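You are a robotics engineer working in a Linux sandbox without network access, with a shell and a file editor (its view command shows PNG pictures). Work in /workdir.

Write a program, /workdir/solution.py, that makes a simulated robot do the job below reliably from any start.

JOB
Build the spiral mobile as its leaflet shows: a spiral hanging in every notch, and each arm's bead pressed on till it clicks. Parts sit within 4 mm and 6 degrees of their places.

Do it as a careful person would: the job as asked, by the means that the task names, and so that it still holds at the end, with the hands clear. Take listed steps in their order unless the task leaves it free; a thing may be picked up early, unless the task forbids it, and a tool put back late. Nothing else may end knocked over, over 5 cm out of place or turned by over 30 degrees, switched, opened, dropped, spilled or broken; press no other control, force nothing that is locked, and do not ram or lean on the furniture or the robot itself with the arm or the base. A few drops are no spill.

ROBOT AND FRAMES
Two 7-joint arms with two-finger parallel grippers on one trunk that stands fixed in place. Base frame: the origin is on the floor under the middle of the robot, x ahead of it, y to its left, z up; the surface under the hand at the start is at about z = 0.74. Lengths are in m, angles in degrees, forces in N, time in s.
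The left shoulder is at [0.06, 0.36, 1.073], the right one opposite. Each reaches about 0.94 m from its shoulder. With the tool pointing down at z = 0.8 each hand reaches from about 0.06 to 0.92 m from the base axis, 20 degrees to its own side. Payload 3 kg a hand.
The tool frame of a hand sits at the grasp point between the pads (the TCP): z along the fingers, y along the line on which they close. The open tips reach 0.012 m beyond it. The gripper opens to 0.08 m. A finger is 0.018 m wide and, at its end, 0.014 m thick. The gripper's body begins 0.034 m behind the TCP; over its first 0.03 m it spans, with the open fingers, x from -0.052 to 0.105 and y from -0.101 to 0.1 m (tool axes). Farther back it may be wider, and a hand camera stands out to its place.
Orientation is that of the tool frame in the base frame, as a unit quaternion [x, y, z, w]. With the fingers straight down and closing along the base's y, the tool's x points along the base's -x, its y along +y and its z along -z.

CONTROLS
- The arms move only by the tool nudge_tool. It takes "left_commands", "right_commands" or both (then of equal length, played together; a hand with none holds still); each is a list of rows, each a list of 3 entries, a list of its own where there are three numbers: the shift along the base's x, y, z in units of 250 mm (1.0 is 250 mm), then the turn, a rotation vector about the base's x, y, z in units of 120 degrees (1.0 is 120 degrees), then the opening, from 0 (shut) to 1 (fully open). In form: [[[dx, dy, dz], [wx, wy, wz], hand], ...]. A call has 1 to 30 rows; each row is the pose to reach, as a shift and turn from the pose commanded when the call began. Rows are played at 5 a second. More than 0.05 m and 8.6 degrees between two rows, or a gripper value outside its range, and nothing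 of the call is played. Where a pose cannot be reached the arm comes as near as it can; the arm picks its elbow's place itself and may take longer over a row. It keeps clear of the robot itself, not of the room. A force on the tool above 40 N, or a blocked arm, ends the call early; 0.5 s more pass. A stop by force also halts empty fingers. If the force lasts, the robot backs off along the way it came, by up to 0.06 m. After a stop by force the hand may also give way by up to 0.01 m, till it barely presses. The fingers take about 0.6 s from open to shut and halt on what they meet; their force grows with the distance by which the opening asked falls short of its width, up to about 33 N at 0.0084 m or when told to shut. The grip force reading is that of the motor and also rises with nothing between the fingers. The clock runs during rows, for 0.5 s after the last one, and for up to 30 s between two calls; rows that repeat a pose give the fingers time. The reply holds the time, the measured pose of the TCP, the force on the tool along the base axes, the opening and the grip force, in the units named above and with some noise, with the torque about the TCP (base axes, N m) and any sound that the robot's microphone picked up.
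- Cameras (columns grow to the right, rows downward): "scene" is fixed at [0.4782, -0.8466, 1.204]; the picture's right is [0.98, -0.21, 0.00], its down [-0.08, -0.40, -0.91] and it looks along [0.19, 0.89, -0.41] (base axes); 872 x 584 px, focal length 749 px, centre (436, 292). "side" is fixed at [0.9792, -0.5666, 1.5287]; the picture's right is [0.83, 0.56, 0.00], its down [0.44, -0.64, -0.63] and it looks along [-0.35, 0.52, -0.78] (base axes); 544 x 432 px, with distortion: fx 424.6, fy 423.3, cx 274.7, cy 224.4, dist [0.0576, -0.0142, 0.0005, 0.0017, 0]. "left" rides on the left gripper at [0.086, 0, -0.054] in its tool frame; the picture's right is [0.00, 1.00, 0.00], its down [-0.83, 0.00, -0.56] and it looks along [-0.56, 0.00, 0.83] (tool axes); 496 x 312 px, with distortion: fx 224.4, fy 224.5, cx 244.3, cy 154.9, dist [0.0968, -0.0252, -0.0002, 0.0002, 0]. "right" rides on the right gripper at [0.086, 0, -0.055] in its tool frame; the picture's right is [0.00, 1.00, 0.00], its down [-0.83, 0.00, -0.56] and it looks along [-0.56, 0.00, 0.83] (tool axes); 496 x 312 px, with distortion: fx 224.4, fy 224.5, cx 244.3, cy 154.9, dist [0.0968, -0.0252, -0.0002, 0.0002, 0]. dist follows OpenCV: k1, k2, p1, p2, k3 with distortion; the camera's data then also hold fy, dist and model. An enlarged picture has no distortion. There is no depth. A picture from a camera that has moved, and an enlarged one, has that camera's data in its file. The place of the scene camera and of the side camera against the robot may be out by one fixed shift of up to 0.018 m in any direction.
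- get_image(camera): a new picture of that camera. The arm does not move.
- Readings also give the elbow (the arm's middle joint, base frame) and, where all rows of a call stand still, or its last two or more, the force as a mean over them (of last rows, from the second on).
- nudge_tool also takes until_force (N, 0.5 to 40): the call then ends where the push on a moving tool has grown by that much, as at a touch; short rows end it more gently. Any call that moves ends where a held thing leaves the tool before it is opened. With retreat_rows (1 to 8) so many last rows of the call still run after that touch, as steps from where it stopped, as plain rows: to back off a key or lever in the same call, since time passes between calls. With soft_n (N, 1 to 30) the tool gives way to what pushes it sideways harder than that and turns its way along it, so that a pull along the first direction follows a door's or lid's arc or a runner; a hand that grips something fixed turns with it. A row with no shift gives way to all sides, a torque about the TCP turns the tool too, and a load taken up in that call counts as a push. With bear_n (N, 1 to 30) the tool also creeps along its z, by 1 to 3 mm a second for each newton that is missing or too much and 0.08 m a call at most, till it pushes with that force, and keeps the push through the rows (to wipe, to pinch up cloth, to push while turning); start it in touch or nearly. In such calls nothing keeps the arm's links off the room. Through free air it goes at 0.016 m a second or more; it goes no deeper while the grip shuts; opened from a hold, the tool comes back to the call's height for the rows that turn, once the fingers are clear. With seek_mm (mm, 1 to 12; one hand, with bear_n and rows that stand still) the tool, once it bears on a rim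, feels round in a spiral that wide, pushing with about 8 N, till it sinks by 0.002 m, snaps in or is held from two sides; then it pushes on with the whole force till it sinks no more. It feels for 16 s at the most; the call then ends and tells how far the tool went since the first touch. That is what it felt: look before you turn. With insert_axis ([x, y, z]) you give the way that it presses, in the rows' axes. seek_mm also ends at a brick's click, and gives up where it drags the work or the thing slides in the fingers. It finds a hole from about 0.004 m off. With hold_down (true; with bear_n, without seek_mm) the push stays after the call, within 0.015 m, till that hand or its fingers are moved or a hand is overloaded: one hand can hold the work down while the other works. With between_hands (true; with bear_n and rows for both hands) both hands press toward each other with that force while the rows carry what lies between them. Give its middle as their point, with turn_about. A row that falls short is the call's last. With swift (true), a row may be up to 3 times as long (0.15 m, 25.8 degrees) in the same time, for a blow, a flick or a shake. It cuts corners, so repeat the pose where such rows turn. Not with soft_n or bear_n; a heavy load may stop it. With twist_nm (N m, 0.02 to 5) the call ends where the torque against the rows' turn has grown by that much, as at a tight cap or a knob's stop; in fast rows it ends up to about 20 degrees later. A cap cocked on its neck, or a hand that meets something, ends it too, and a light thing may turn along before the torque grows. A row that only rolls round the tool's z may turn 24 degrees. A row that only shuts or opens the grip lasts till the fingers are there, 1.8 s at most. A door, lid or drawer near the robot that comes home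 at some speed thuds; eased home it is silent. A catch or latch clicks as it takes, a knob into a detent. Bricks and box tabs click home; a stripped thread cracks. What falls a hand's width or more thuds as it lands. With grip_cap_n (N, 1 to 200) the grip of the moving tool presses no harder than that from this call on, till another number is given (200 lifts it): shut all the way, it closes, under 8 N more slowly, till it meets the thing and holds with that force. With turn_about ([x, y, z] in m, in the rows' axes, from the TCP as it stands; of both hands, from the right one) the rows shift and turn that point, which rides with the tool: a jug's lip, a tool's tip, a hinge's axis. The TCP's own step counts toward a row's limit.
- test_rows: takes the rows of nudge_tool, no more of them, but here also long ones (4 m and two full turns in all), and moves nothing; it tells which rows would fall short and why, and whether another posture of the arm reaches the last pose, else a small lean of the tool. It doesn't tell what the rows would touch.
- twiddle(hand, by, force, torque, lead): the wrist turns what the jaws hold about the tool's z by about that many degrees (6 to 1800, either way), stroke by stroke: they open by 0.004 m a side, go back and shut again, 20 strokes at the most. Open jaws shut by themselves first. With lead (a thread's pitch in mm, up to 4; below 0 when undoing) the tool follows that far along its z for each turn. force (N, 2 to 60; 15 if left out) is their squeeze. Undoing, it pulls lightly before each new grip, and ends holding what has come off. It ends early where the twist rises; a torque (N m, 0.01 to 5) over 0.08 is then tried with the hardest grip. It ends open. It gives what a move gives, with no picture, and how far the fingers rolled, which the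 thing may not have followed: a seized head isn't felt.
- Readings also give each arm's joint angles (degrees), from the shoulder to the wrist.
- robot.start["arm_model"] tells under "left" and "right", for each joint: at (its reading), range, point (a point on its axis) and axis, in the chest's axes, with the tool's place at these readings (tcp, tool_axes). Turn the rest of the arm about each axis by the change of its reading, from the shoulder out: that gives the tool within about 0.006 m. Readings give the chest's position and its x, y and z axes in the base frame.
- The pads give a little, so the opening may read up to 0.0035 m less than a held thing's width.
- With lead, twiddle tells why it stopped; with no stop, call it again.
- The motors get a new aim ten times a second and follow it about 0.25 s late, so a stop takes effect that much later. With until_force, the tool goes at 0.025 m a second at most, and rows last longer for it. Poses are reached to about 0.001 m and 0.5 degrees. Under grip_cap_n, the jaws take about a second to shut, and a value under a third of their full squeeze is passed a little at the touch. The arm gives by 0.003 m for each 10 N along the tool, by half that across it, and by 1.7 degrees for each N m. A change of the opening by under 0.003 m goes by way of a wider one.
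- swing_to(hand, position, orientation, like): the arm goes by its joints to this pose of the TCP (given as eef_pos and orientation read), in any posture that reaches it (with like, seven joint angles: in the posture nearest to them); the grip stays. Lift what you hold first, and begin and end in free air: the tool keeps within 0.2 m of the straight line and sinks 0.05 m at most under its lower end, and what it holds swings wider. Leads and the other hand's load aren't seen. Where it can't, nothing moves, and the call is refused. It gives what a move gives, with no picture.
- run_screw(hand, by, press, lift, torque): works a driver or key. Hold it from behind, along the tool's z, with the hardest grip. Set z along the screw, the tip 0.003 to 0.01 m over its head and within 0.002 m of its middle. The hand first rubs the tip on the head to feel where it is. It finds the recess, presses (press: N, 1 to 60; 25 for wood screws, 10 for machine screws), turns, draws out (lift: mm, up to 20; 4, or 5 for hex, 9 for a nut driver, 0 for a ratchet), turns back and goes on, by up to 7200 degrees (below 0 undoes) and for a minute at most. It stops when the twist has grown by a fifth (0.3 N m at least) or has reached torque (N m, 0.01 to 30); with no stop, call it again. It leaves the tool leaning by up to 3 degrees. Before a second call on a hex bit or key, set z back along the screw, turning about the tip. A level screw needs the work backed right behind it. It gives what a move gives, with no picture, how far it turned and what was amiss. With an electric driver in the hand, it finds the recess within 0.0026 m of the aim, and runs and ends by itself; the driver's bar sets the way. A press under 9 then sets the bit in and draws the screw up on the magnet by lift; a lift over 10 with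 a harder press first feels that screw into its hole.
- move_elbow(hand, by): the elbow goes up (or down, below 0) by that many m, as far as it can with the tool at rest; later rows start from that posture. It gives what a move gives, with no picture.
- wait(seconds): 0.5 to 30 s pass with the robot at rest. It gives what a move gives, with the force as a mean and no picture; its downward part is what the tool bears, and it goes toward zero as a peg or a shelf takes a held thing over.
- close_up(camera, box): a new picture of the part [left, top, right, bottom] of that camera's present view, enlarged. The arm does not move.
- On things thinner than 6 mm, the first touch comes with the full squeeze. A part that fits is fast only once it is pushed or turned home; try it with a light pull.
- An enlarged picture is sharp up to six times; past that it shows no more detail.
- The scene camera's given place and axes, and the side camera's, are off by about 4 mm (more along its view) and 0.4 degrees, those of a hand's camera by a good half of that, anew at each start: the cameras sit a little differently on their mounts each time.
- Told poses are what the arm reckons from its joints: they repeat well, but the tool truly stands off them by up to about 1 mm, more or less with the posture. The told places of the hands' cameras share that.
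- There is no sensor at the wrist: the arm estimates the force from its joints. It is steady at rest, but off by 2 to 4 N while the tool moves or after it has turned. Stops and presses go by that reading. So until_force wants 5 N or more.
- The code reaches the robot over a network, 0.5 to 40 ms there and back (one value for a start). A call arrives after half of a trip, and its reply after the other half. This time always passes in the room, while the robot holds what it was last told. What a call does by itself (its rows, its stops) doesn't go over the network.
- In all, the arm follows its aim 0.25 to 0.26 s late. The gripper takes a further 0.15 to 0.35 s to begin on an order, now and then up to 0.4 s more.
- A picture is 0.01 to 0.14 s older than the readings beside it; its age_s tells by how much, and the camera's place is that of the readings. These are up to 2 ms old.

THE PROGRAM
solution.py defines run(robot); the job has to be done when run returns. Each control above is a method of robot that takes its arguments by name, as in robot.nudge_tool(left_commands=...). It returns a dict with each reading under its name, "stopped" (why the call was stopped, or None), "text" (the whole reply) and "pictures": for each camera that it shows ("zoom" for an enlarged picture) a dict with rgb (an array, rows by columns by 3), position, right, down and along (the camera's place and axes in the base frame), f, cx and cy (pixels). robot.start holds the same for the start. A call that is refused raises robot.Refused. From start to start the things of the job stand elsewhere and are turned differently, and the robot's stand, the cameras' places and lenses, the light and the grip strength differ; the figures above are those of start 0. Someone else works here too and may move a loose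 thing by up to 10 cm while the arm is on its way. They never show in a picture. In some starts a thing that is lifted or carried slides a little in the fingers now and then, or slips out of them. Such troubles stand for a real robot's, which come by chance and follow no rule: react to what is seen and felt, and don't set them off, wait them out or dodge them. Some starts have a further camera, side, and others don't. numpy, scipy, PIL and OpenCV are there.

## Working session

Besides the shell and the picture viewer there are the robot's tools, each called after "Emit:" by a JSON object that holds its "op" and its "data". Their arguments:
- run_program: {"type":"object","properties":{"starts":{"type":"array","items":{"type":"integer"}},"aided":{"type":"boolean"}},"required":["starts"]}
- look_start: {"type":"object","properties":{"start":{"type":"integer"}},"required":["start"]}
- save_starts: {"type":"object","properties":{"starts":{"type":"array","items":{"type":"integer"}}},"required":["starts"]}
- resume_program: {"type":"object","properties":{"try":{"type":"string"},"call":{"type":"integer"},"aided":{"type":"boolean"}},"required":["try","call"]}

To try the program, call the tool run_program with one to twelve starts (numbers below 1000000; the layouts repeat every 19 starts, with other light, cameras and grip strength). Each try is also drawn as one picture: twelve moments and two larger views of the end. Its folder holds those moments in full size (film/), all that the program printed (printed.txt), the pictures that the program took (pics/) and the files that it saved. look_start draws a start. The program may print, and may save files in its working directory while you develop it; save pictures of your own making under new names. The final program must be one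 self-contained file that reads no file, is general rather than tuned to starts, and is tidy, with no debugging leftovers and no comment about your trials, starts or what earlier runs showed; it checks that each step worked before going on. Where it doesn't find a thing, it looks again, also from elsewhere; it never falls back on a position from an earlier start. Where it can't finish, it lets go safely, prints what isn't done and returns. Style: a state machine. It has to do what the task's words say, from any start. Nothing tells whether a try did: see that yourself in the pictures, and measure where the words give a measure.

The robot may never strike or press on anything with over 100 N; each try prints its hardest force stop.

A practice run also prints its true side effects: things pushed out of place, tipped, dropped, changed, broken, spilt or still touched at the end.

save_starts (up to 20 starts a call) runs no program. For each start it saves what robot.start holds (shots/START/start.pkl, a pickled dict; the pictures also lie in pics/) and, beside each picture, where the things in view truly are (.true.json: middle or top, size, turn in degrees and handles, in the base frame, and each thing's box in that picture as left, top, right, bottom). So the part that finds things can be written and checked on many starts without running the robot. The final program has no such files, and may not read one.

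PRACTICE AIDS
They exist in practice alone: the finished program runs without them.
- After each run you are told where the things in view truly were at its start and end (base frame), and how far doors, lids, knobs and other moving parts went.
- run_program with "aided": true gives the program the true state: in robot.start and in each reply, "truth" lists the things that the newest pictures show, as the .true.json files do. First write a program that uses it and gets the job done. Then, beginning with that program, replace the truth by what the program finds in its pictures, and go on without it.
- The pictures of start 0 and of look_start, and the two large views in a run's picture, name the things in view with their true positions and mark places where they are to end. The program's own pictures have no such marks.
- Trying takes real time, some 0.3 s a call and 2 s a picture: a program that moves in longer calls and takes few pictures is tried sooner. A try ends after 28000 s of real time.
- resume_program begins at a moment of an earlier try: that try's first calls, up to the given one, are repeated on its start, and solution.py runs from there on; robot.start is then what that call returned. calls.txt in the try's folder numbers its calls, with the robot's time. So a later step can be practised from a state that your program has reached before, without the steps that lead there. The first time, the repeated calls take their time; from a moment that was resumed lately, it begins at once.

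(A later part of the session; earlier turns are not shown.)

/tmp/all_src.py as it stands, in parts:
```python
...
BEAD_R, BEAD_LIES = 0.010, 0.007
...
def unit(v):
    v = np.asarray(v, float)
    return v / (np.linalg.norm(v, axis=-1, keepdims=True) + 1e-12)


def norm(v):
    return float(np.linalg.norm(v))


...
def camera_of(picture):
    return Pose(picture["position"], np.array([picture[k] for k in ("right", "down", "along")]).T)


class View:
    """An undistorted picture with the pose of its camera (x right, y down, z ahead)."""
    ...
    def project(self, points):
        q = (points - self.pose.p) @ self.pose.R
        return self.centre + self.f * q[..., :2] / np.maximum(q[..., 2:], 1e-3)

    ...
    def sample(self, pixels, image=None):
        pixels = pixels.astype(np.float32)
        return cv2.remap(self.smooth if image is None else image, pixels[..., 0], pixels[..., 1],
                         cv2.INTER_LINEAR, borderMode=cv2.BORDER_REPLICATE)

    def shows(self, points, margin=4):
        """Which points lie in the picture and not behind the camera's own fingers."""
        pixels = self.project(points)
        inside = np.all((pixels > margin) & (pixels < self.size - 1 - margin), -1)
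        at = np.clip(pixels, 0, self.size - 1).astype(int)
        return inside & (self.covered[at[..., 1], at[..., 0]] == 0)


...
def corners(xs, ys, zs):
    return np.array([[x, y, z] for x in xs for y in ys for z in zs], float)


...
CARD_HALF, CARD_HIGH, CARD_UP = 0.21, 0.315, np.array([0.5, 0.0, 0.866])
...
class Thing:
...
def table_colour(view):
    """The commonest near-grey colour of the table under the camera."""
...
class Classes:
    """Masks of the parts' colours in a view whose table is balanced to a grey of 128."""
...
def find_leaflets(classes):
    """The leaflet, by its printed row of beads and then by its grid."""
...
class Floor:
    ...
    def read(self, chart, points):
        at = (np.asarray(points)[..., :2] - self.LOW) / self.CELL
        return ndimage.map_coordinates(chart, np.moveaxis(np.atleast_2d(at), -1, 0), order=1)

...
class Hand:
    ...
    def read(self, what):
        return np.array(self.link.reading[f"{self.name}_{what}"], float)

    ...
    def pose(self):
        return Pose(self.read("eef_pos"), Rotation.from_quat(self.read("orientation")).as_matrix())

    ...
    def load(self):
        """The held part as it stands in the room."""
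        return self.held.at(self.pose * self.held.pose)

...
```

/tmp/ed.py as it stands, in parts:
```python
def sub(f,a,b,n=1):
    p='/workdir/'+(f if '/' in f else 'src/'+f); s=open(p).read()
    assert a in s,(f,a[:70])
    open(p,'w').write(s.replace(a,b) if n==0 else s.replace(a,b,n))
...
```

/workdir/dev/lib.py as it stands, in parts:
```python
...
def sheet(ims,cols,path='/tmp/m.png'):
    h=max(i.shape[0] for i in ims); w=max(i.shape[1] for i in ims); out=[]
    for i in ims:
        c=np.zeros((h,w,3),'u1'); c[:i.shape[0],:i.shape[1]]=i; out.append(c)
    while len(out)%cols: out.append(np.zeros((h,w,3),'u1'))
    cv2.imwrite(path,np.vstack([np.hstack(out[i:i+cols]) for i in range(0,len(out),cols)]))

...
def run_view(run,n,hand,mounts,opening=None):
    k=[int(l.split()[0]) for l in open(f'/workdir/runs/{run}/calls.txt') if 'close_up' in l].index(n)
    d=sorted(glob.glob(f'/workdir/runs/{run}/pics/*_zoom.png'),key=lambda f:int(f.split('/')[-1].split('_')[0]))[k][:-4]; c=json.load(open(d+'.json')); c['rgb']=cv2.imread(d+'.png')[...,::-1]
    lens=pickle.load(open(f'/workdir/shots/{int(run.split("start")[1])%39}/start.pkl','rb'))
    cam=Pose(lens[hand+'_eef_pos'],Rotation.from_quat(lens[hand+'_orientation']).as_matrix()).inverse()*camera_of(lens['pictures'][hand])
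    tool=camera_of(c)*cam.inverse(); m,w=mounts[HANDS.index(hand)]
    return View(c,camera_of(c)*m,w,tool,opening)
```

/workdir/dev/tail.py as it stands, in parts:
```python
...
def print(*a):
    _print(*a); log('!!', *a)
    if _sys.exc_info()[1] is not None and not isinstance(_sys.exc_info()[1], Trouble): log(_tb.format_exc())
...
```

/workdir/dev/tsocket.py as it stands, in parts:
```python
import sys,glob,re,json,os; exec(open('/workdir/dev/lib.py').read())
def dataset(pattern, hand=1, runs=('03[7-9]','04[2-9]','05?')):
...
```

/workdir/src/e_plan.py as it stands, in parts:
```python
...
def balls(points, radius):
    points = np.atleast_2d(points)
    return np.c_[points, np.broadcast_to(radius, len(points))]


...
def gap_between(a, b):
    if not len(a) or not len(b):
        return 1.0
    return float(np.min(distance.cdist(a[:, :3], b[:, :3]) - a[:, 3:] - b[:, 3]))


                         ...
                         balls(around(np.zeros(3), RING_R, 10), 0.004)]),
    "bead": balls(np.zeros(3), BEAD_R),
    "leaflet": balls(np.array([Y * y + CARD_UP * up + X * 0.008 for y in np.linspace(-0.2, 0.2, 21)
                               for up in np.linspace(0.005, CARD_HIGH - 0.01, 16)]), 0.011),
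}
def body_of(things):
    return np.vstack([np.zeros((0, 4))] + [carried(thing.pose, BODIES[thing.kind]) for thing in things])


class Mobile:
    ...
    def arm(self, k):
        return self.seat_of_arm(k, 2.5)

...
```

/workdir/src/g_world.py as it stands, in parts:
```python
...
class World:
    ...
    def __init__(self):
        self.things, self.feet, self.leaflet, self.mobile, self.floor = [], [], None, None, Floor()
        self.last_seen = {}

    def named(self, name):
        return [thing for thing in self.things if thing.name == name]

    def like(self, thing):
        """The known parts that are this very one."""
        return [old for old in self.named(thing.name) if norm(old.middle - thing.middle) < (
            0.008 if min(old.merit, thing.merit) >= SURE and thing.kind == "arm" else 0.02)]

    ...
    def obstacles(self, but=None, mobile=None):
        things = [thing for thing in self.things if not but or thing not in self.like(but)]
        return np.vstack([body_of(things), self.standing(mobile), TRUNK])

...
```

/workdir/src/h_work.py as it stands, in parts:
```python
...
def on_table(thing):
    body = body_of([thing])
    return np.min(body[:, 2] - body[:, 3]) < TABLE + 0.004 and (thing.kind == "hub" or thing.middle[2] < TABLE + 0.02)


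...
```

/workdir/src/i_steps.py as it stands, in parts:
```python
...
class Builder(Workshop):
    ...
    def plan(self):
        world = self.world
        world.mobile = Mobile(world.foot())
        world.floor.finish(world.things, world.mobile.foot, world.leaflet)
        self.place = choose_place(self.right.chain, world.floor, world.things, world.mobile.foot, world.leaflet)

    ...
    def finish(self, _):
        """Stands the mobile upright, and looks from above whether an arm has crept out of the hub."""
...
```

View /tmp/m.png

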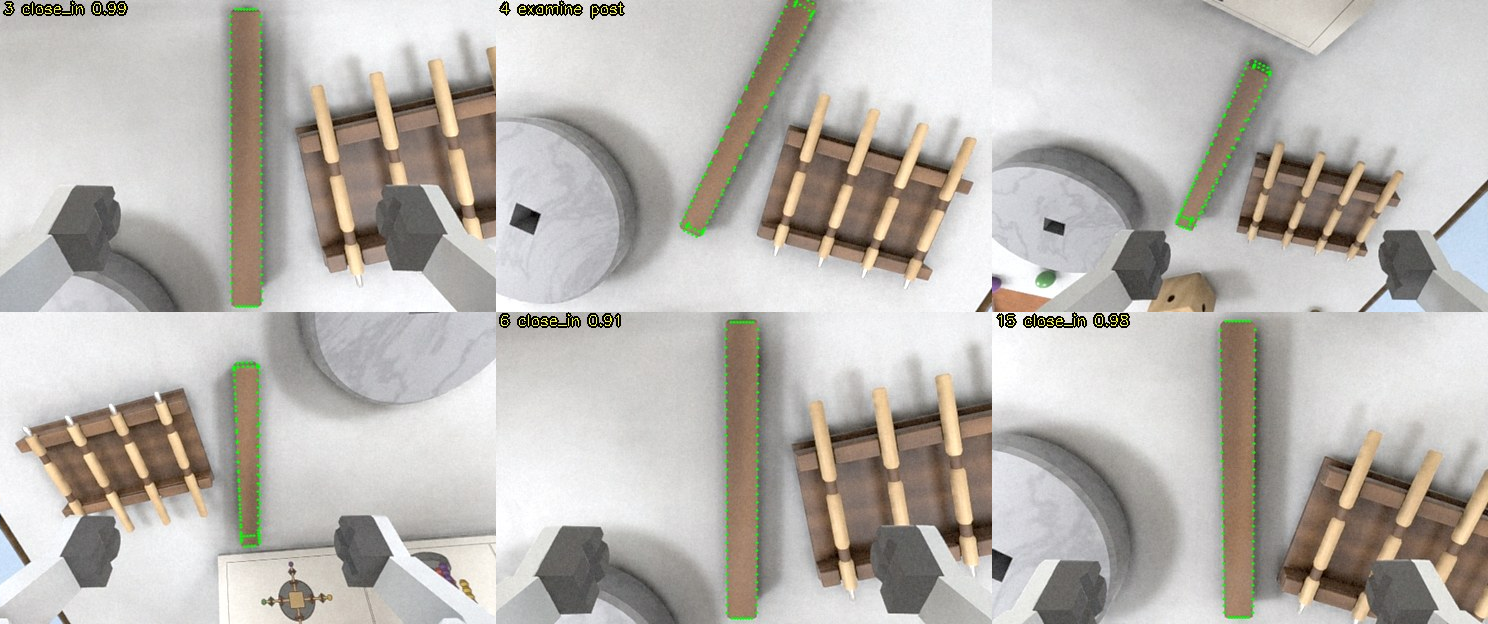

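```bash
cd /workdir && ls shots/0 shots/0/pics && python3 -c "
import json
d=json.load(open('shots/0/pics/000_scene.true.json'))
print(type(d))
for t in (d if isinstance(d,list) else d.get('things',d)): print(str(t)[:260])
" | head -40; cat dev/lib.py | head -40; ls dev/worlds
```

```text
shots/0:
pics
start.pkl

shots/0/pics:
000_left.json
000_left.png
000_left.true.json
000_right.json
000_right.png
000_right.true.json
000_scene.json
000_scene.png
000_scene.true.json
000_side.json
000_side.png
000_side.true.json
<class 'dict'>
{'name': 'mobile foot', 'centre': [0.821, -0.031, 0.755], 'size': [0.14, 0.14, 0.03], 'yaw': -84.0, 'tilt': 0, 'foot_top_z': [0.74, 0.77], 'box': [500, 293, 610, 360]}
{'name': 'mobile post', 'centre': [0.764, -0.199, 0.749], 'size': [0.018, 0.018, 0.178], 'yaw': -109.0, 'tilt': 90, 'foot_top_z': [0.74, 0.758], 'box': [477, 387, 645, 420]}
{'name': 'mobile hub', 'centre': [0.602, -0.145, 0.762], 'size': [0.056, 0.056, 0.044], 'yaw': 63.0, 'tilt': 0, 'foot_top_z': [0.74, 0.784], 'box': [372, 353, 434, 418]}
{'name': 'mobile arm', 'centre': [0.752, -0.279, 0.76], 'size': [0.008, 0.008, 0.121], 'yaw': -86.0, 'tilt': 90, 'foot_top_z': [0.755, 0.765], 'box': [521, 425, 635, 452]}
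{'name': 'mobile spiral', 'centre': [0.608, 0.113, 0.754], 'size': [0.035, 0.028, 0.148], 'yaw': -97.0, 'tilt': 90, 'foot_top_z': [0.74, 0.767], 'box': [323, 284, 428, 308]}
{'name': 'mobile spiral', 'centre': [0.786, 0.248, 0.754], 'size': [0.035, 0.028, 0.148], 'yaw': -92.0, 'tilt': 90, 'foot_top_z': [0.74, 0.767], 'box': [428, 242, 517, 263]}
{'name': 'mobile arm', 'centre': [0.754, -0.315, 0.76], 'size': [0.008, 0.008, 0.121], 'yaw': -86.0, 'tilt': 90, 'foot_top_z': [0.755, 0.765], 'box': [535, 446, 654, 475]}
{'name': 'mobile spiral', 'centre': [0.789, 0.178, 0.754], 'size': [0.035, 0.028, 0.148], 'yaw': -89.0, 'tilt': 90, 'foot_top_z': [0.74, 0.767], 'box': [439, 257, 532, 280]}
{'name': 'mobile spiral', 'centre': [0.597, 0.183, 0.754], 'size': [0.035, 0.028, 0.148], 'yaw': -89.0, 'tilt': 90, 'foot_top_z': [0.74, 0.767], 'box': [312, 267, 411, 292]}
{'name': 'mobile arm', 'centre': [0.756, -0.351, 0.76], 'size': [0.008, 0.008, 0.121], 'yaw': -86.0, 'tilt': 90, 'foot_top_z': [0.755, 0.765], 'box': [552, 469, 675, 500]}
{'name': 'mobile spiral', 'centre': [0.607, 0.254, 0.754], 'size': [0.035, 0.028, 0.148], 'yaw': -87.0, 'tilt': 90, 'foot_top_z': [0.74, 0.767], 'box': [315, 248, 408, 272]}
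{'name': 'mobile spiral', 'centre': [0.821, 0.099, 0.754], 'size': [0.035, 0.028, 0.148], 'yaw': -85.0, 'tilt': 90, 'foot_top_z': [0.74, 0.767], 'box': [475, 275, 570, 302]}
{'name': 'mobile arm', 'centre': [0.758, -0.387, 0.76], 'size': [0.008, 0.008, 0.121], 'yaw': -86.0, 'tilt': 90, 'foot_top_z': [0.755, 0.765], 'box': [569, 493, 698, 527]}
{'name': 'mobile spiral', 'centre': [0.807, 0.342, 0.754], 'size': [0.035, 0.028, 0.148], 'yaw': -104.0, 'tilt': 90, 'foot_top_z': [0.74, 0.767], 'box': [427, 222, 513, 240]}
{'name': 'mobile spiral', 'centre': [0.615, 0.34, 0.754], 'size': [0.035, 0.028, 0.148], 'yaw': -97.0, 'tilt': 90, 'foot_top_z': [0.74, 0.767], 'box': [316, 231, 404, 251]}
{'name': 'end bead', 'centre': [0.61, 0.002, 0.749], 'size': [0.02, 0.02, 0.017], 'yaw': -48.0, 'tilt': 0, 'foot_top_z': [0.74, 0.757], 'box': [382, 327, 398, 342]}
import glob,pickle,sys,os,json
_src=''.join(open(f).read() for f in sorted(glob.glob('/workdir/src/*.py')))
open('/tmp/all_src.py','w').write(_src)
exec(compile(_src,'/tmp/all_src.py','exec'))
np.set_printoptions(precision=4,suppress=True,linewidth=200)
def draw(view,rows=None,scale=1,gamma=0.7,text=None,mask=False):
    im=np.clip(view.rgb/np.percentile(view.rgb,99.5),0,1)**gamma*255
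    im=im.astype('u1')[...,::-1].copy()
    if mask:
        cs,_=cv2.findContours(view.finger_mask(),cv2.RETR_LIST,cv2.CHAIN_APPROX_NONE); cv2.drawContours(im,cs,-1,(255,255,0),1)
    im=cv2.resize(im,None,fx=scale,fy=scale,interpolation=cv2.INTER_CUBIC if scale>=1 else cv2.INTER_AREA)
    if rows is not None:
        for r,col in zip(rows if isinstance(rows,list) else [rows],((0,255,0),(0,0,255),(255,0,0),(255,0,255))):
            if r.shape[1]>3: r=r[(r[:,15]>0)]
            r=r[view.shows(r[:,:3])]
            for u in view.project(r[:,:3]): cv2.circle(im,tuple(int(a) for a in ((u+0.5)*scale-0.5)*16),14,col,-1,cv2.LINE_AA,4)
    if text: cv2.putText(im,text,(3,13),0,0.45,(0,0,0),3); cv2.putText(im,text,(3,13),0,0.45,(0,255,255),1)
    return im
def sheet(ims,cols,path='/tmp/m.png'):
    h=max(i.shape[0] for i in ims); w=max(i.shape[1] for i in ims); out=[]
    for i in ims:
        c=np.zeros((h,w,3),'u1'); c[:i.shape[0],:i.shape[1]]=i; out.append(c)
    while len(out)%cols: out.append(np.zeros((h,w,3),'u1'))
    cv2.imwrite(path,np.vstack([np.hstack(out[i:i+cols]) for i in range(0,len(out),cols)]))

import re
def run_fits(run,pat):
    """(fit number, log line, View of the last picture before it, tool pose guess) from a run's log and pics"""
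    d=f'/workdir/runs/{run}'; L=open(d+'/log.txt').read().split('\n'); mounts=[]; out=[]; last={}
    for i,l in enumerate(L):
        if l.startswith('   mount'):
            a=[np.array(x.split(),float) for x in re.findall(r'\[([^\]]*)\]',l)]; mounts.append((Pose(a[0]/1000,turn(a[1])),a[2]))
        m=re.match(r'\[(\d+)\] t=\S+ \w+ (\w) .* o=(\S+) ',l)
        if m: n=int(m[1]); last[m[2]]=float(m[3])
        if l.startswith('   fit') and re.search(pat,l):
            if out and out[-1][3]==n: continue
            out.append((int(l.split()[1]),l,dict(last),n))
    return out,mounts
def run_view(run,n,hand,mounts,opening=None):
    k=[int(l.split()[0]) for l in open(f'/workdir/runs/{run}/calls.txt') if 'close_up' in l].index(n)
0.pkl
0_57.pkl
1.pkl
10.pkl
11.pkl
12.pkl
13.pkl
14.pkl
15.pkl
16.pkl
17.pkl
18.pkl
2.pkl
29_a.pkl
2_59.pkl
3.pkl
4.pkl
5.pkl
6.pkl
7.pkl
8.pkl
9.pkl
```

```bash
cd /workdir && cat > dev/tleaf.py <<'EOF'
exec(open('/workdir/dev/lib.py').read())
ims=[]
for s in range(57,76):
    d=sorted(glob.glob(f'/workdir/runs/0*_start{s}'))[-1]
    best=None
    for f in sorted(glob.glob(d+'/pics/*_zoom.png'))[:22]:
        j=json.load(open(f[:-4]+'.json'))
        if j['f']>300: continue
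        j['rgb']=cv2.imread(f)[...,::-1]
        v=View(j,camera_of(j))
        try: v=View(j,camera_of(j),table_colour(v)/128)
        except Exception: continue
        for l in find_leaflets(Classes(v)):
            ys,ups=np.meshgrid(np.linspace(0.21,-0.21,420),np.linspace(0.315,0,315))
            P=l.pose(ys[...,None]*Y+ups[...,None]*CARD_UP)
            sc=v.shows(P).mean()*abs(unit(v.pose.p-P[150,210])@l.pose.R@np.cross(CARD_UP,Y))/norm(v.pose.p-P[150,210])
            if best is None or sc>best[0]: best=(sc,v,P)
    if best is None: print(s,'none'); continue
    _,v,P=best
    im=np.clip(v.sample(v.project(P),v.rgb)*1.5,0,255).astype('u1')[...,::-1].copy()
    cv2.putText(im,str(s),(3,15),0,0.5,(0,0,255),1); ims.append(cv2.resize(im,None,fx=0.85,fy=0.85))
sheet(ims,5)
EOF
python3 dev/tleaf.py
```

```text
68 none
```

View /tmp/m.png

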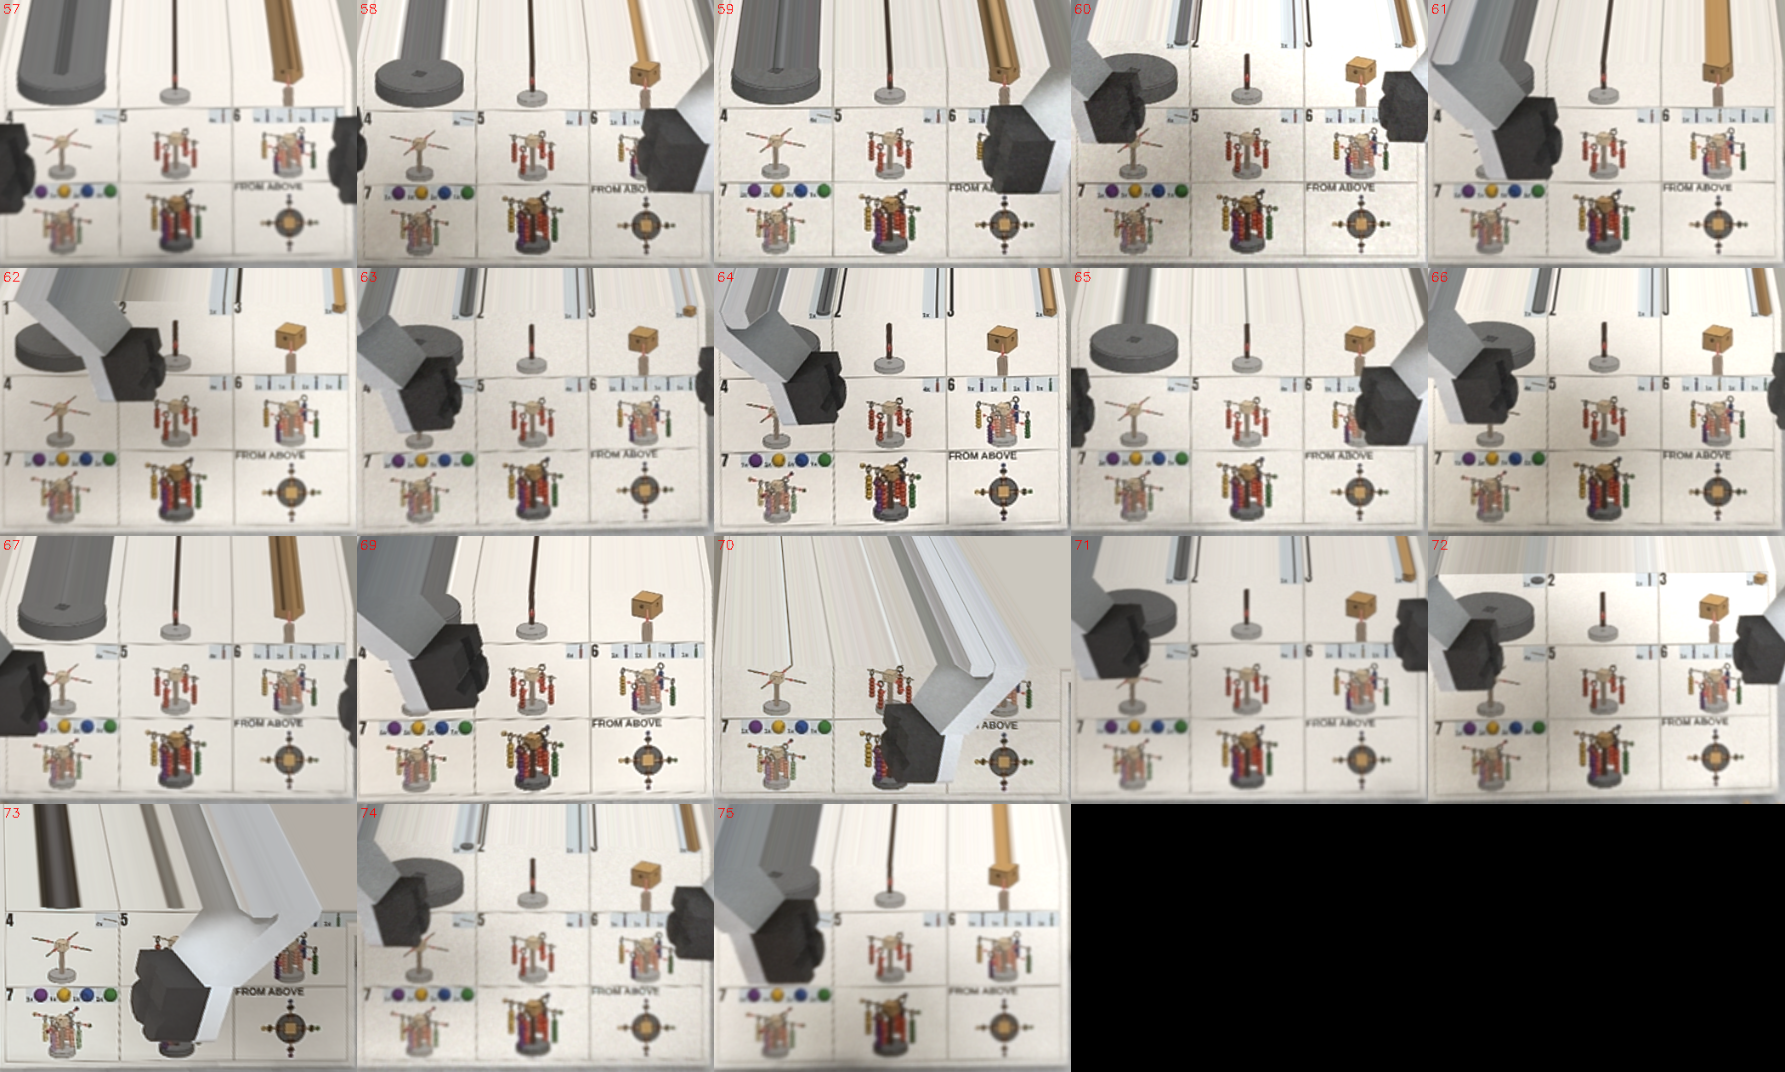

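```bash
cd /workdir && cat dev/ed.py dev/fk.sh dev/mk.sh dev/dev.sh && cat dev/fake.py | cut -c1-200 | head -150; nproc
```

```text
def sub(f,a,b,n=1):
    p='/workdir/'+(f if '/' in f else 'src/'+f); s=open(p).read()
    assert a in s,(f,a[:70])
    open(p,'w').write(s.replace(a,b) if n==0 else s.replace(a,b,n))
def between(f,a,b,new):
    p='/workdir/'+(f if '/' in f else 'src/'+f); s=open(p).read(); i=s.index(a); j=s.index(b,i) if b else len(s)
    open(p,'w').write(s[:i]+new+s[j:])
#!/bin/bash
# fk.sh worlds... : two at a time
cd /workdir; export OMP_NUM_THREADS=1 OPENBLAS_NUM_THREADS=1; printf "%s\n" "$@" | xargs -P2 -I{} sh -c 'timeout ${T:-120} python3 dev/fake.py {} > /tmp/fk_{}.txt 2>&1 || echo " TIMEOUT" >> /tmp/fk_{}.txt'; for w in "$@"; do cut -c1-${C:-420} /tmp/fk_$w.txt; done
#!/bin/bash
cd /workdir; cat "$@" > solution.py; python3 -m py_compile solution.py
#!/bin/bash
# dev.sh [python line appended]
cd /workdir; cat src/*.py dev/tail.py > solution.py; for l in "$@"; do echo "$l" >> solution.py; done; python3 -m py_compile solution.py; python3 -m pyflakes solution.py 2>/dev/null | head
# kinematic stand-in: belief = truth. usage: fake.py [-v] world ...   (world: layout number or run dir)
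import sys,time,copy,traceback
exec(open('/workdir/dev/lib.py').read()); exec(open('/workdir/dev/maps.py').read())
V='-v' in sys.argv
W={'post':.0172,'hub':.056,'arm':.0068,'bead':.0189,'spiral':.027}
def where(n=4): return '<'.join([f.name for f in traceback.extract_stack()[:-1] if 'all_src' in f.filename and f.name not in('call','play','run','step','go','swing','<module>')][::-1][:n])
class Robot:
    class Refused(Exception): pass
    def __init__(s,start):
        s.start=dict(start); s.st=dict(start); s.t=0; s.n=0; s.warn={}; s.carry=0; s.att={}; s.left={}
        ch=Pose(start['chest position'],np.array(start['chest axes']).T)
        s.ch={h:Chain(start['arm_model'][h],ch) for h in HANDS}; s.q={h:np.array(start[h+'_joint angles'],float) for h in HANDS}; s.o={h:.08 for h in HANDS}
        s.start.update(s.reply())
    def reply(s):
        r=dict(stopped=None,text='heard: snap',time=s.t); s.n+=1
        for h in HANDS:
            T=s.ch[h].forward(s.q[h])[0]
            r.update({h+'_eef_pos':T.p,h+'_orientation':Rotation.from_matrix(T.R).as_quat(),h+'_opening':s.o[h],h+'_joint angles':s.q[h].copy(),h+'_force':np.zeros(3),h+'_grip_force':0})
        return r
    def note(s,k,g):
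        k=(k,where()); s.warn[k]=min(s.warn.get(k,1),g)
    def check(s,h):
        b=s.b; hand=getattr(b,h); tool,L=s.ch[h].links(s.q[h])
        if not b.world.mobile: return
        O=np.vstack([body_of(b.real),body_of(b.mobile.parts()+[b.world.leaflet])])
        g=links_gap(L,O)+.006
        if g<.005: s.note('links',g)
        loc=carried(tool.inverse(),O); g=gap_between(WRIST,loc)
        for m,hf,R in HAND_BLOCKS: g=min(g,np.min(np.linalg.norm(np.maximum(np.abs((loc[:,:3]-m)@R)-hf,0),axis=1)-loc[:,3]))
        if g<.002: s.note('palm-'+min(b.real+b.mobile.parts()+[b.world.leaflet],key=lambda t:hand_gap(tool,.2,body_of([t]))).kind,g)
        o='left' if h=='right' else 'right'; B=s.ch[h].body(s.q[h],s.o[h])[5:]
        g=gap_between(B,s.ch[o].body(s.q[o],s.o[o]))
        if g<.012: s.note('other',g)
        g=gap_between(B,TRUNK)
        if g<-.005: s.note('trunk',g)
    def nudge_tool(s,left_commands=None,right_commands=None,**k):
        h='left' if left_commands else 'right'; rows=left_commands or right_commands; C=s.ch[h]; T=C.forward(s.q[h])[0]
        for i,(d,w,o) in enumerate(rows):
            goal=Pose(T.p+np.array(d)*.25,turn(np.array(w)*120)@T.R); m=C.margin; C.margin=lambda q:99
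            q=C.solve(goal,s.q[h]); C.margin=m
            if q is None: s.note('short',-1); break
            if m(q)<3 and q[3]>43 or q[3]<32: s.note('limit',m(q)/1000)
            s.q[h]=q
            if i%3==0 or i==len(rows)-1: s.check(h)
        dt=.5+.2*len(rows); s.t+=dt; s.carry+=dt*sum(bool(x.held) for x in s.b.hands)
        s.fingers(h,o)
        if V: sys.stdout.write('\n'+' '.join(map(str,('   n',h[0],where(),C.forward(s.q[h])[0].p.round(3),s.q[h].round()))))
        return s.reply()
    def fingers(s,h,o):
        T=s.ch[h].forward(s.q[h])[0]; b=s.b
        if o>0:
            s.o[h]=o*.08
            if h in s.att:
                t=s.att.pop(h); t=t.at(T*t.pose)
                if t.middle[2]<.8: b.real.append(settle(t))
        elif h in s.att:
            s.left[h]-=1
            if s.left[h]<0 and T.p[2]>.79:
                t=s.att.pop(h); t=t.at(T*t.pose); b.real.append(fall(t,b,s.rng)); s.o[h]=0; r=b.real[-1]
                b.drops.append(f'{t.name[:2]}{t.kind[0]}@{r.middle[:2].round(2)}a{askew(r.kind,r.pose.R[2]):.0f}')
        elif s.o[h] not in list(W.values())+[0]:
            t=min(b.real+b.mobile.parts()[1:3],key=lambda t:gap_between(body_of([t]),balls(T.p,0))); g=gap_between(body_of([t]),balls(T.p,0))
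            s.o[h]=W[t.kind] if g<.008 else 0
            if t in b.real and g<.008:
                b.real.remove(t); s.att[h]=t.at(T.inverse()*t.pose); s.left[h]=s.rng.choice([0,0,1,2,3,4,6]) if s.rng.random()<SLIP else 999
    def swing_to(s,hand,position,orientation,like):
        for q in np.linspace(s.q[hand],like,6)[1:]: s.q[hand]=q; s.check(hand)
        s.t+=2; s.carry+=2*sum(bool(x.held) for x in s.b.hands)
        if V: sys.stdout.write('\n'+' '.join(map(str,('   s',hand[0],where(),np.round(position,3),s.q[hand].round()))))
        return s.reply()
    def wait(s,**k): return s.reply()
class Dummy: pass
Hand.look=lambda s,*a,**k:Dummy()
fit_pose=lambda outline,guess,*a,**k:(guess,1.0)
Classes=lambda v:v; coloured=lambda *a:1.0
fit_bead=lambda b,*a,**k:(b.pose,1.0)
def load(w):
    if os.path.exists(f'/workdir/dev/worlds/{w}.pkl'):
        d=pickle.load(open(f'/workdir/dev/worlds/{w}.pkl','rb'))
        return [Thing(k,Pose(p,R),c,m) for k,p,R,c,m in d['things']],Pose(*d['foot']),Thing('leaflet',Pose(*d['leaflet'])),d['bare']
    T,edge=layout(int(w)); g=Floor().grid; edge=edge or min(t.middle[0] for t in T)-.06
    return [t for t in T if t.kind not in('foot','leaflet')],[t for t in T if t.kind=='foot'][0].pose,[t for t in T if t.kind=='leaflet'][0],None if 0 else (g[:,0]>edge)&(g[:,1]>-.44)&(g[:,1]<max(t.mi
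class Fake(Builder):
    def survey(s,_):
        w=s.world; w.things,foot,w.leaflet,w.floor.bare=s.given; s.real=list(w.things)
        for h in s.hands: s.park(h)
        w.foot=lambda:foot
        s.plan()
    def leads(s,hand,part): return [t.middle for t in s.real if t.name==part.name and not s.world.like(t)]
    def press_on(s,home,inward): s.left.go(home); return True
    def observe(s,hand,mapping=False): return list(s.world.things)
    def lower_home(s,hand,tool,depth,slack): hand.go(tool.shifted(Z*.03)); hand.go(tool)
    def relay(s,thing,*a,**k):
        s.relays.append(thing.name); t=time.process_time()
        try: return Builder.relay(s,thing,*a,**k)
        finally:
            if time.process_time()-t>20: print(f'slow relay {thing.name} {round(time.process_time()-t)}')
    def turn_to(s,yaw,*a,**k):
        s.turns+=abs(wrap(yaw-s.mobile.hub.yaw))>8; return Builder.turn_to(s,yaw,*a,**k)
exec(open('/workdir/dev/fake_more.py').read())
def make(w,seed=None):
    global find_standing_posts,find_fallen
    w,_,seed=w.partition(':'); globals()['SLIP']=float(os.environ.get('SLIP',.25)) if seed else 0
    r=Robot(pickle.load(open(f'/workdir/shots/{int(str(w).split("_")[0])%19}/start.pkl','rb'))); b=r.b=Fake(r); b.given=load(w); b.relays=[]; b.turns=0
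    find_standing_posts=lambda c:[Thing('post',b.mobile.post)]
    find_fallen=lambda views,part,possible:[Thing(t.kind,t.pose,t.colour,SURE) for t in b.real if t.name==part.name and possible(t.middle[None])[0]]
    r.rng=np.random.default_rng([int(seed or 0),int(w.split('_')[0])]); b.drops=[]
    return r,b
def trial(w):
    t=time.process_time(); r,b=make(w); print('==',w,end=' ')
    said=[]
    globals()['print']=lambda *a:said.append(a[0] if sys.exc_info()[1] is None or isinstance(sys.exc_info()[1],Trouble) else traceback.format_exc()[-500:])
    try: b.run()
    except Exception: said.append(traceback.format_exc()[-700:])
    del globals()['print']; print(' | '.join(f'{c}x {m[:110] if "File" not in m else m}' for m,c in Counter(said).items() if "slipped" not in m).replace('1x The mobile is built.','OK').replace('Troubl
    print(f'   P={b.place[:2] if b.place is not None else None} t={r.t:.0f} carry={r.carry:.0f} cpu={time.process_time()-t:.0f} turns={b.turns} relays={",".join(n[:2]+n.split()[-1][0] for n in b.relay
    if 'The mobile is built.' not in said: pickle.dump(dict(things=[(t.kind,t.pose.p,t.pose.R,t.colour,t.merit) for t in b.world.things],place=b.place,mobile=(b.mobile.foot.p,b.mobile.post and 1,b.mob
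    for (k,wh),g in r.warn.items(): print(f'   ! {k} {g*1000:.0f} {wh}')
    sys.stdout.flush()
if __name__=='__main__':
    for w in sys.argv[1:]:
        if w!='-v': trial(w)
2
```

```bash
cd /workdir && cp -r src /tmp/src_before_rack && python3 - <<'EOF'
exec(open('dev/ed.py').read())
sub('e_plan.py','''    "bead": balls(np.zeros(3), BEAD_R),
''','''    "bead": balls(np.zeros(3), BEAD_R),
    "rack": balls(corners(np.linspace(0.016, 0.086, 8), np.linspace(-0.013, 0.013, 4), (-0.01,)), 0.007),
''')
sub('g_world.py','''        self.last_seen = {}
''','''        self.last_seen, self.rack = {}, []
''')
sub('g_world.py','''        things = [thing for thing in self.things if not but or thing not in self.like(but)]
''','''        """The balls of all but this part. The arms' rack counts only for a part that doesn't lie on it."""
        things = [thing for thing in self.things if not but or thing not in self.like(but)]
        if but and gap_between(body_of([but]), body_of(self.rack)) > 0.002:
            things += self.rack
''')
sub('i_steps.py','''        world.floor.finish(''','''        world.rack = [Thing("rack", arm.pose) for arm in world.named("arm") if not on_table(arm)]
        world.floor.finish(''')
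EOF
T=250 C=260 dev/fk.sh 14 13 0 1 2 3 4 5 6 7
```

```text
== 14 9x Traceback (most recent call last):
  File "/tmp/all_src.py", line 2802, in run
    steps[state](left[0])
    ~~~~~~~~~~~~^^^^^^^^^
  File "/tmp/all_src.py", line 2408, in set_post
    self.view_socket()
    ~~~~~~~~~~~~~~~~^^
  File "/tmp/all_src.py", line 2352, in view_socket
    mobile.foot = flat(view.on_level(view.project(foot.p), mobile.foot.p[2]), foot.yaw)
                       ^^^^^^^^^^^^^
AttributeError: 'Dummy' object has no attribute 'on_level'
 | 1x Not done: the post in the foot; the hub on the post; the arms in the hub; the inner spirals; the outer spirals   P=[0.62 0.02] t=63 carry=9 cpu=17 turns=0 relays=blb drops=
== 13 9x Traceback (most recent call last):
  File "/tmp/all_src.py", line 2802, in run
    steps[state](left[0])
    ~~~~~~~~~~~~^^^^^^^^^
  File "/tmp/all_src.py", line 2408, in set_post
    self.view_socket()
    ~~~~~~~~~~~~~~~~^^
  File "/tmp/all_src.py", line 2352, in view_socket
    mobile.foot = flat(view.on_level(view.project(foot.p), mobile.foot.p[2]), foot.yaw)
                       ^^^^^^^^^^^^^
AttributeError: 'Dummy' object has no attribute 'on_level'
 | 1x Not done: the post in the foot; the hub on the post; the arms in the hub; the inner spirals; the outer spirals   P=[0.7 0. ] t=96 carry=18 cpu=26 turns=0 relays=blb,grb,pub drops=
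== 0 9x Traceback (most recent call last):
  File "/tmp/all_src.py", line 2802, in run
    steps[state](left[0])
    ~~~~~~~~~~~~^^^^^^^^^
  File "/tmp/all_src.py", line 2408, in set_post
    self.view_socket()
    ~~~~~~~~~~~~~~~~^^
  File "/tmp/all_src.py", line 2352, in view_socket
    mobile.foot = flat(view.on_level(view.project(foot.p), mobile.foot.p[2]), foot.yaw)
                       ^^^^^^^^^^^^^
AttributeError: 'Dummy' object has no attribute 'on_level'
 | 1x Not done: the post in the foot; the hub on the post; the arms in the hub; the inner spirals; the outer spirals   P=[ 0.74 -0.1 ] t=62 carry=9 cpu=31 turns=0 relays=yeb drops=
== 1 9x Traceback (most recent call last):
  File "/tmp/all_src.py", line 2802, in run
    steps[state](left[0])
    ~~~~~~~~~~~~^^^^^^^^^
  File "/tmp/all_src.py", line 2408, in set_post
    self.view_socket()
    ~~~~~~~~~~~~~~~~^^
  File "/tmp/all_src.py", line 2352, in view_socket
    mobile.foot = flat(view.on_level(view.project(foot.p), mobile.foot.p[2]), foot.yaw)
                       ^^^^^^^^^^^^^
AttributeError: 'Dummy' object has no attribute 'on_level'
 | 1x Not done: the post in the foot; the hub on the post; the arms in the hub; the inner spirals; the outer spirals   P=[ 0.69 -0.13] t=40 carry=0 cpu=47 turns=0 relays= drops=
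== 2 9x Traceback (most recent call last):
  File "/tmp/all_src.py", line 2802, in run
    steps[state](left[0])
    ~~~~~~~~~~~~^^^^^^^^^
  File "/tmp/all_src.py", line 2408, in set_post
    self.view_socket()
    ~~~~~~~~~~~~~~~~^^
  File "/tmp/all_src.py", line 2352, in view_socket
    mobile.foot = flat(view.on_level(view.project(foot.p), mobile.foot.p[2]), foot.yaw)
                       ^^^^^^^^^^^^^
AttributeError: 'Dummy' object has no attribute 'on_level'
 | 1x Not done: the post in the foot; the hub on the post; the arms in the hub; the inner spirals; the outer spirals   P=[ 0.72 -0.04] t=72 carry=11 cpu=34 turns=0 relays=grb,blb drops=
== 3 9x Traceback (most recent call last):
  File "/tmp/all_src.py", line 2802, in run
    steps[state](left[0])
    ~~~~~~~~~~~~^^^^^^^^^
  File "/tmp/all_src.py", line 2408, in set_post
    self.view_socket()
    ~~~~~~~~~~~~~~~~^^
  File "/tmp/all_src.py", line 2352, in view_socket
    mobile.foot = flat(view.on_level(view.project(foot.p), mobile.foot.p[2]), foot.yaw)
                       ^^^^^^^^^^^^^
AttributeError: 'Dummy' object has no attribute 'on_level'
 | 1x Not done: the post in the foot; the hub on the post; the arms in the hub; the inner spirals; the outer spirals   P=[ 0.67 -0.05] t=87 carry=18 cpu=27 turns=0 relays=pub,grb drops=
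== 4 9x Traceback (most recent call last):
  File "/tmp/all_src.py", line 2802, in run
    steps[state](left[0])
    ~~~~~~~~~~~~^^^^^^^^^
  File "/tmp/all_src.py", line 2408, in set_post
    self.view_socket()
    ~~~~~~~~~~~~~~~~^^
  File "/tmp/all_src.py", line 2352, in view_socket
    mobile.foot = flat(view.on_level(view.project(foot.p), mobile.foot.p[2]), foot.yaw)
                       ^^^^^^^^^^^^^
AttributeError: 'Dummy' object has no attribute 'on_level'
 | 1x Not done: the post in the foot; the hub on the post; the arms in the hub; the inner spirals; the outer spirals   P=[0.67 0.  ] t=61 carry=10 cpu=36 turns=0 relays=yeb drops=
== 5 9x Traceback (most recent call last):
  File "/tmp/all_src.py", line 2802, in run
    steps[state](left[0])
    ~~~~~~~~~~~~^^^^^^^^^
  File "/tmp/all_src.py", line 2408, in set_post
    self.view_socket()
    ~~~~~~~~~~~~~~~~^^
  File "/tmp/all_src.py", line 2352, in view_socket
    mobile.foot = flat(view.on_level(view.project(foot.p), mobile.foot.p[2]), foot.yaw)
                       ^^^^^^^^^^^^^
AttributeError: 'Dummy' object has no attribute 'on_level'
 | 1x Not done: the post in the foot; the hub on the post; the arms in the hub; the inner spirals; the outer spirals   P=[ 0.65 -0.02] t=81 carry=14 cpu=21 turns=0 relays=grb,pub drops=
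== 6 9x Traceback (most recent call last):
  File "/tmp/all_src.py", line 2802, in run
    steps[state](left[0])
    ~~~~~~~~~~~~^^^^^^^^^
  File "/tmp/all_src.py", line 2408, in set_post
    self.view_socket()
    ~~~~~~~~~~~~~~~~^^
  File "/tmp/all_src.py", line 2352, in view_socket
    mobile.foot = flat(view.on_level(view.project(foot.p), mobile.foot.p[2]), foot.yaw)
                       ^^^^^^^^^^^^^
AttributeError: 'Dummy' object has no attribute 'on_level'
 | 1x Not done: the post in the foot; the hub on the post; the arms in the hub; the inner spirals; the outer spirals   P=[0.64 0.07] t=64 carry=8 cpu=9 turns=0 relays=grb drops=
== 7 9x Traceback (most recent call last):
  File "/tmp/all_src.py", line 2802, in run
    steps[state](left[0])
    ~~~~~~~~~~~~^^^^^^^^^
  File "/tmp/all_src.py", line 2408, in set_post
    self.view_socket()
    ~~~~~~~~~~~~~~~~^^
  File "/tmp/all_src.py", line 2352, in view_socket
    mobile.foot = flat(view.on_level(view.project(foot.p), mobile.foot.p[2]), foot.yaw)
                       ^^^^^^^^^^^^^
AttributeError: 'Dummy' object has no attribute 'on_level'
 | 1x Not done: the post in the foot; the hub on the post; the arms in the hub; the inner spirals; the outer spirals   P=[ 0.61 -0.01] t=62 carry=6 cpu=25 turns=0 relays=grb drops=
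```

```bash
cd /workdir && python3 - <<'EOF'
exec(open('dev/ed.py').read())
sub('dev/fake.py','class Dummy: pass','class Dummy:\n    project=lambda s,p:p\n    on_level=lambda s,p,h:p')
EOF
T=250 C=200 dev/fk.sh 14 13 0 1 2 3 4 5 6 7 2>&1 | head -40
```

```text
== 14 OK   P=[0.62 0.02] t=1165 carry=513 cpu=83 turns=14 relays=blb drops=
== 13 OK   P=[0.7 0. ] t=1196 carry=490 cpu=100 turns=13 relays=blb,grb,pub,ors,grs drops=
== 0 OK   P=[ 0.74 -0.1 ] t=1155 carry=460 cpu=55 turns=13 relays=yeb,yes,pub drops=
== 1 OK   P=[ 0.69 -0.13] t=1160 carry=474 cpu=51 turns=13 relays=yeb,blb drops=
== 2 OK   P=[ 0.72 -0.04] t=1183 carry=482 cpu=74 turns=13 relays=grb,blb,ors,yeb drops=
== 3 OK   P=[ 0.67 -0.05] t=1142 carry=487 cpu=56 turns=13 relays=pub,grb drops=
== 4 OK   P=[0.67 0.  ] t=1182 carry=494 cpu=96 turns=13 relays=yeb,pus,blb drops=
== 5 OK   P=[ 0.65 -0.02] t=1137 carry=474 cpu=54 turns=12 relays=grb,pub drops=
== 6 OK   P=[0.64 0.07] t=1149 carry=496 cpu=55 turns=13 relays=grb drops=
== 7 OK   P=[ 0.61 -0.01] t=1146 carry=488 cpu=86 turns=12 relays=grb,yeb drops=
```

```bash
cd /workdir && T=250 C=200 dev/fk.sh 8 9 10 11 12 15 16 17 18 2>&1 | head -40
```

```text
== 8 OK   P=[0.65 0.04] t=1293 carry=560 cpu=131 turns=13 relays=yeb,ors,grb,blb,pub,yes drops=
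== 9 OK   P=[ 0.65 -0.07] t=1181 carry=505 cpu=79 turns=12 relays=blb,pub,pop,pus,grb drops=
== 10 OK   P=[ 0.73 -0.06] t=1137 carry=467 cpu=42 turns=12 relays=yeb,pub,grb drops=
== 11 OK   P=[ 0.67 -0.01] t=1152 carry=488 cpu=44 turns=13 relays=grb,yeb drops=
== 12 OK   P=[0.7 0. ] t=1089 carry=488 cpu=37 turns=12 relays= drops=
== 15 OK   P=[0.67 0.03] t=1153 carry=506 cpu=30 turns=13 relays=grb drops=
== 16 OK   P=[ 0.72 -0.04] t=1177 carry=513 cpu=61 turns=15 relays=ors,grb drops=
== 17 OK   P=[ 0.61 -0.06] t=1126 carry=481 cpu=83 turns=13 relays=grb drops=
== 18 OK   P=[0.68 0.03] t=1188 carry=526 cpu=70 turns=13 relays=yeb,blb,grb drops=
```

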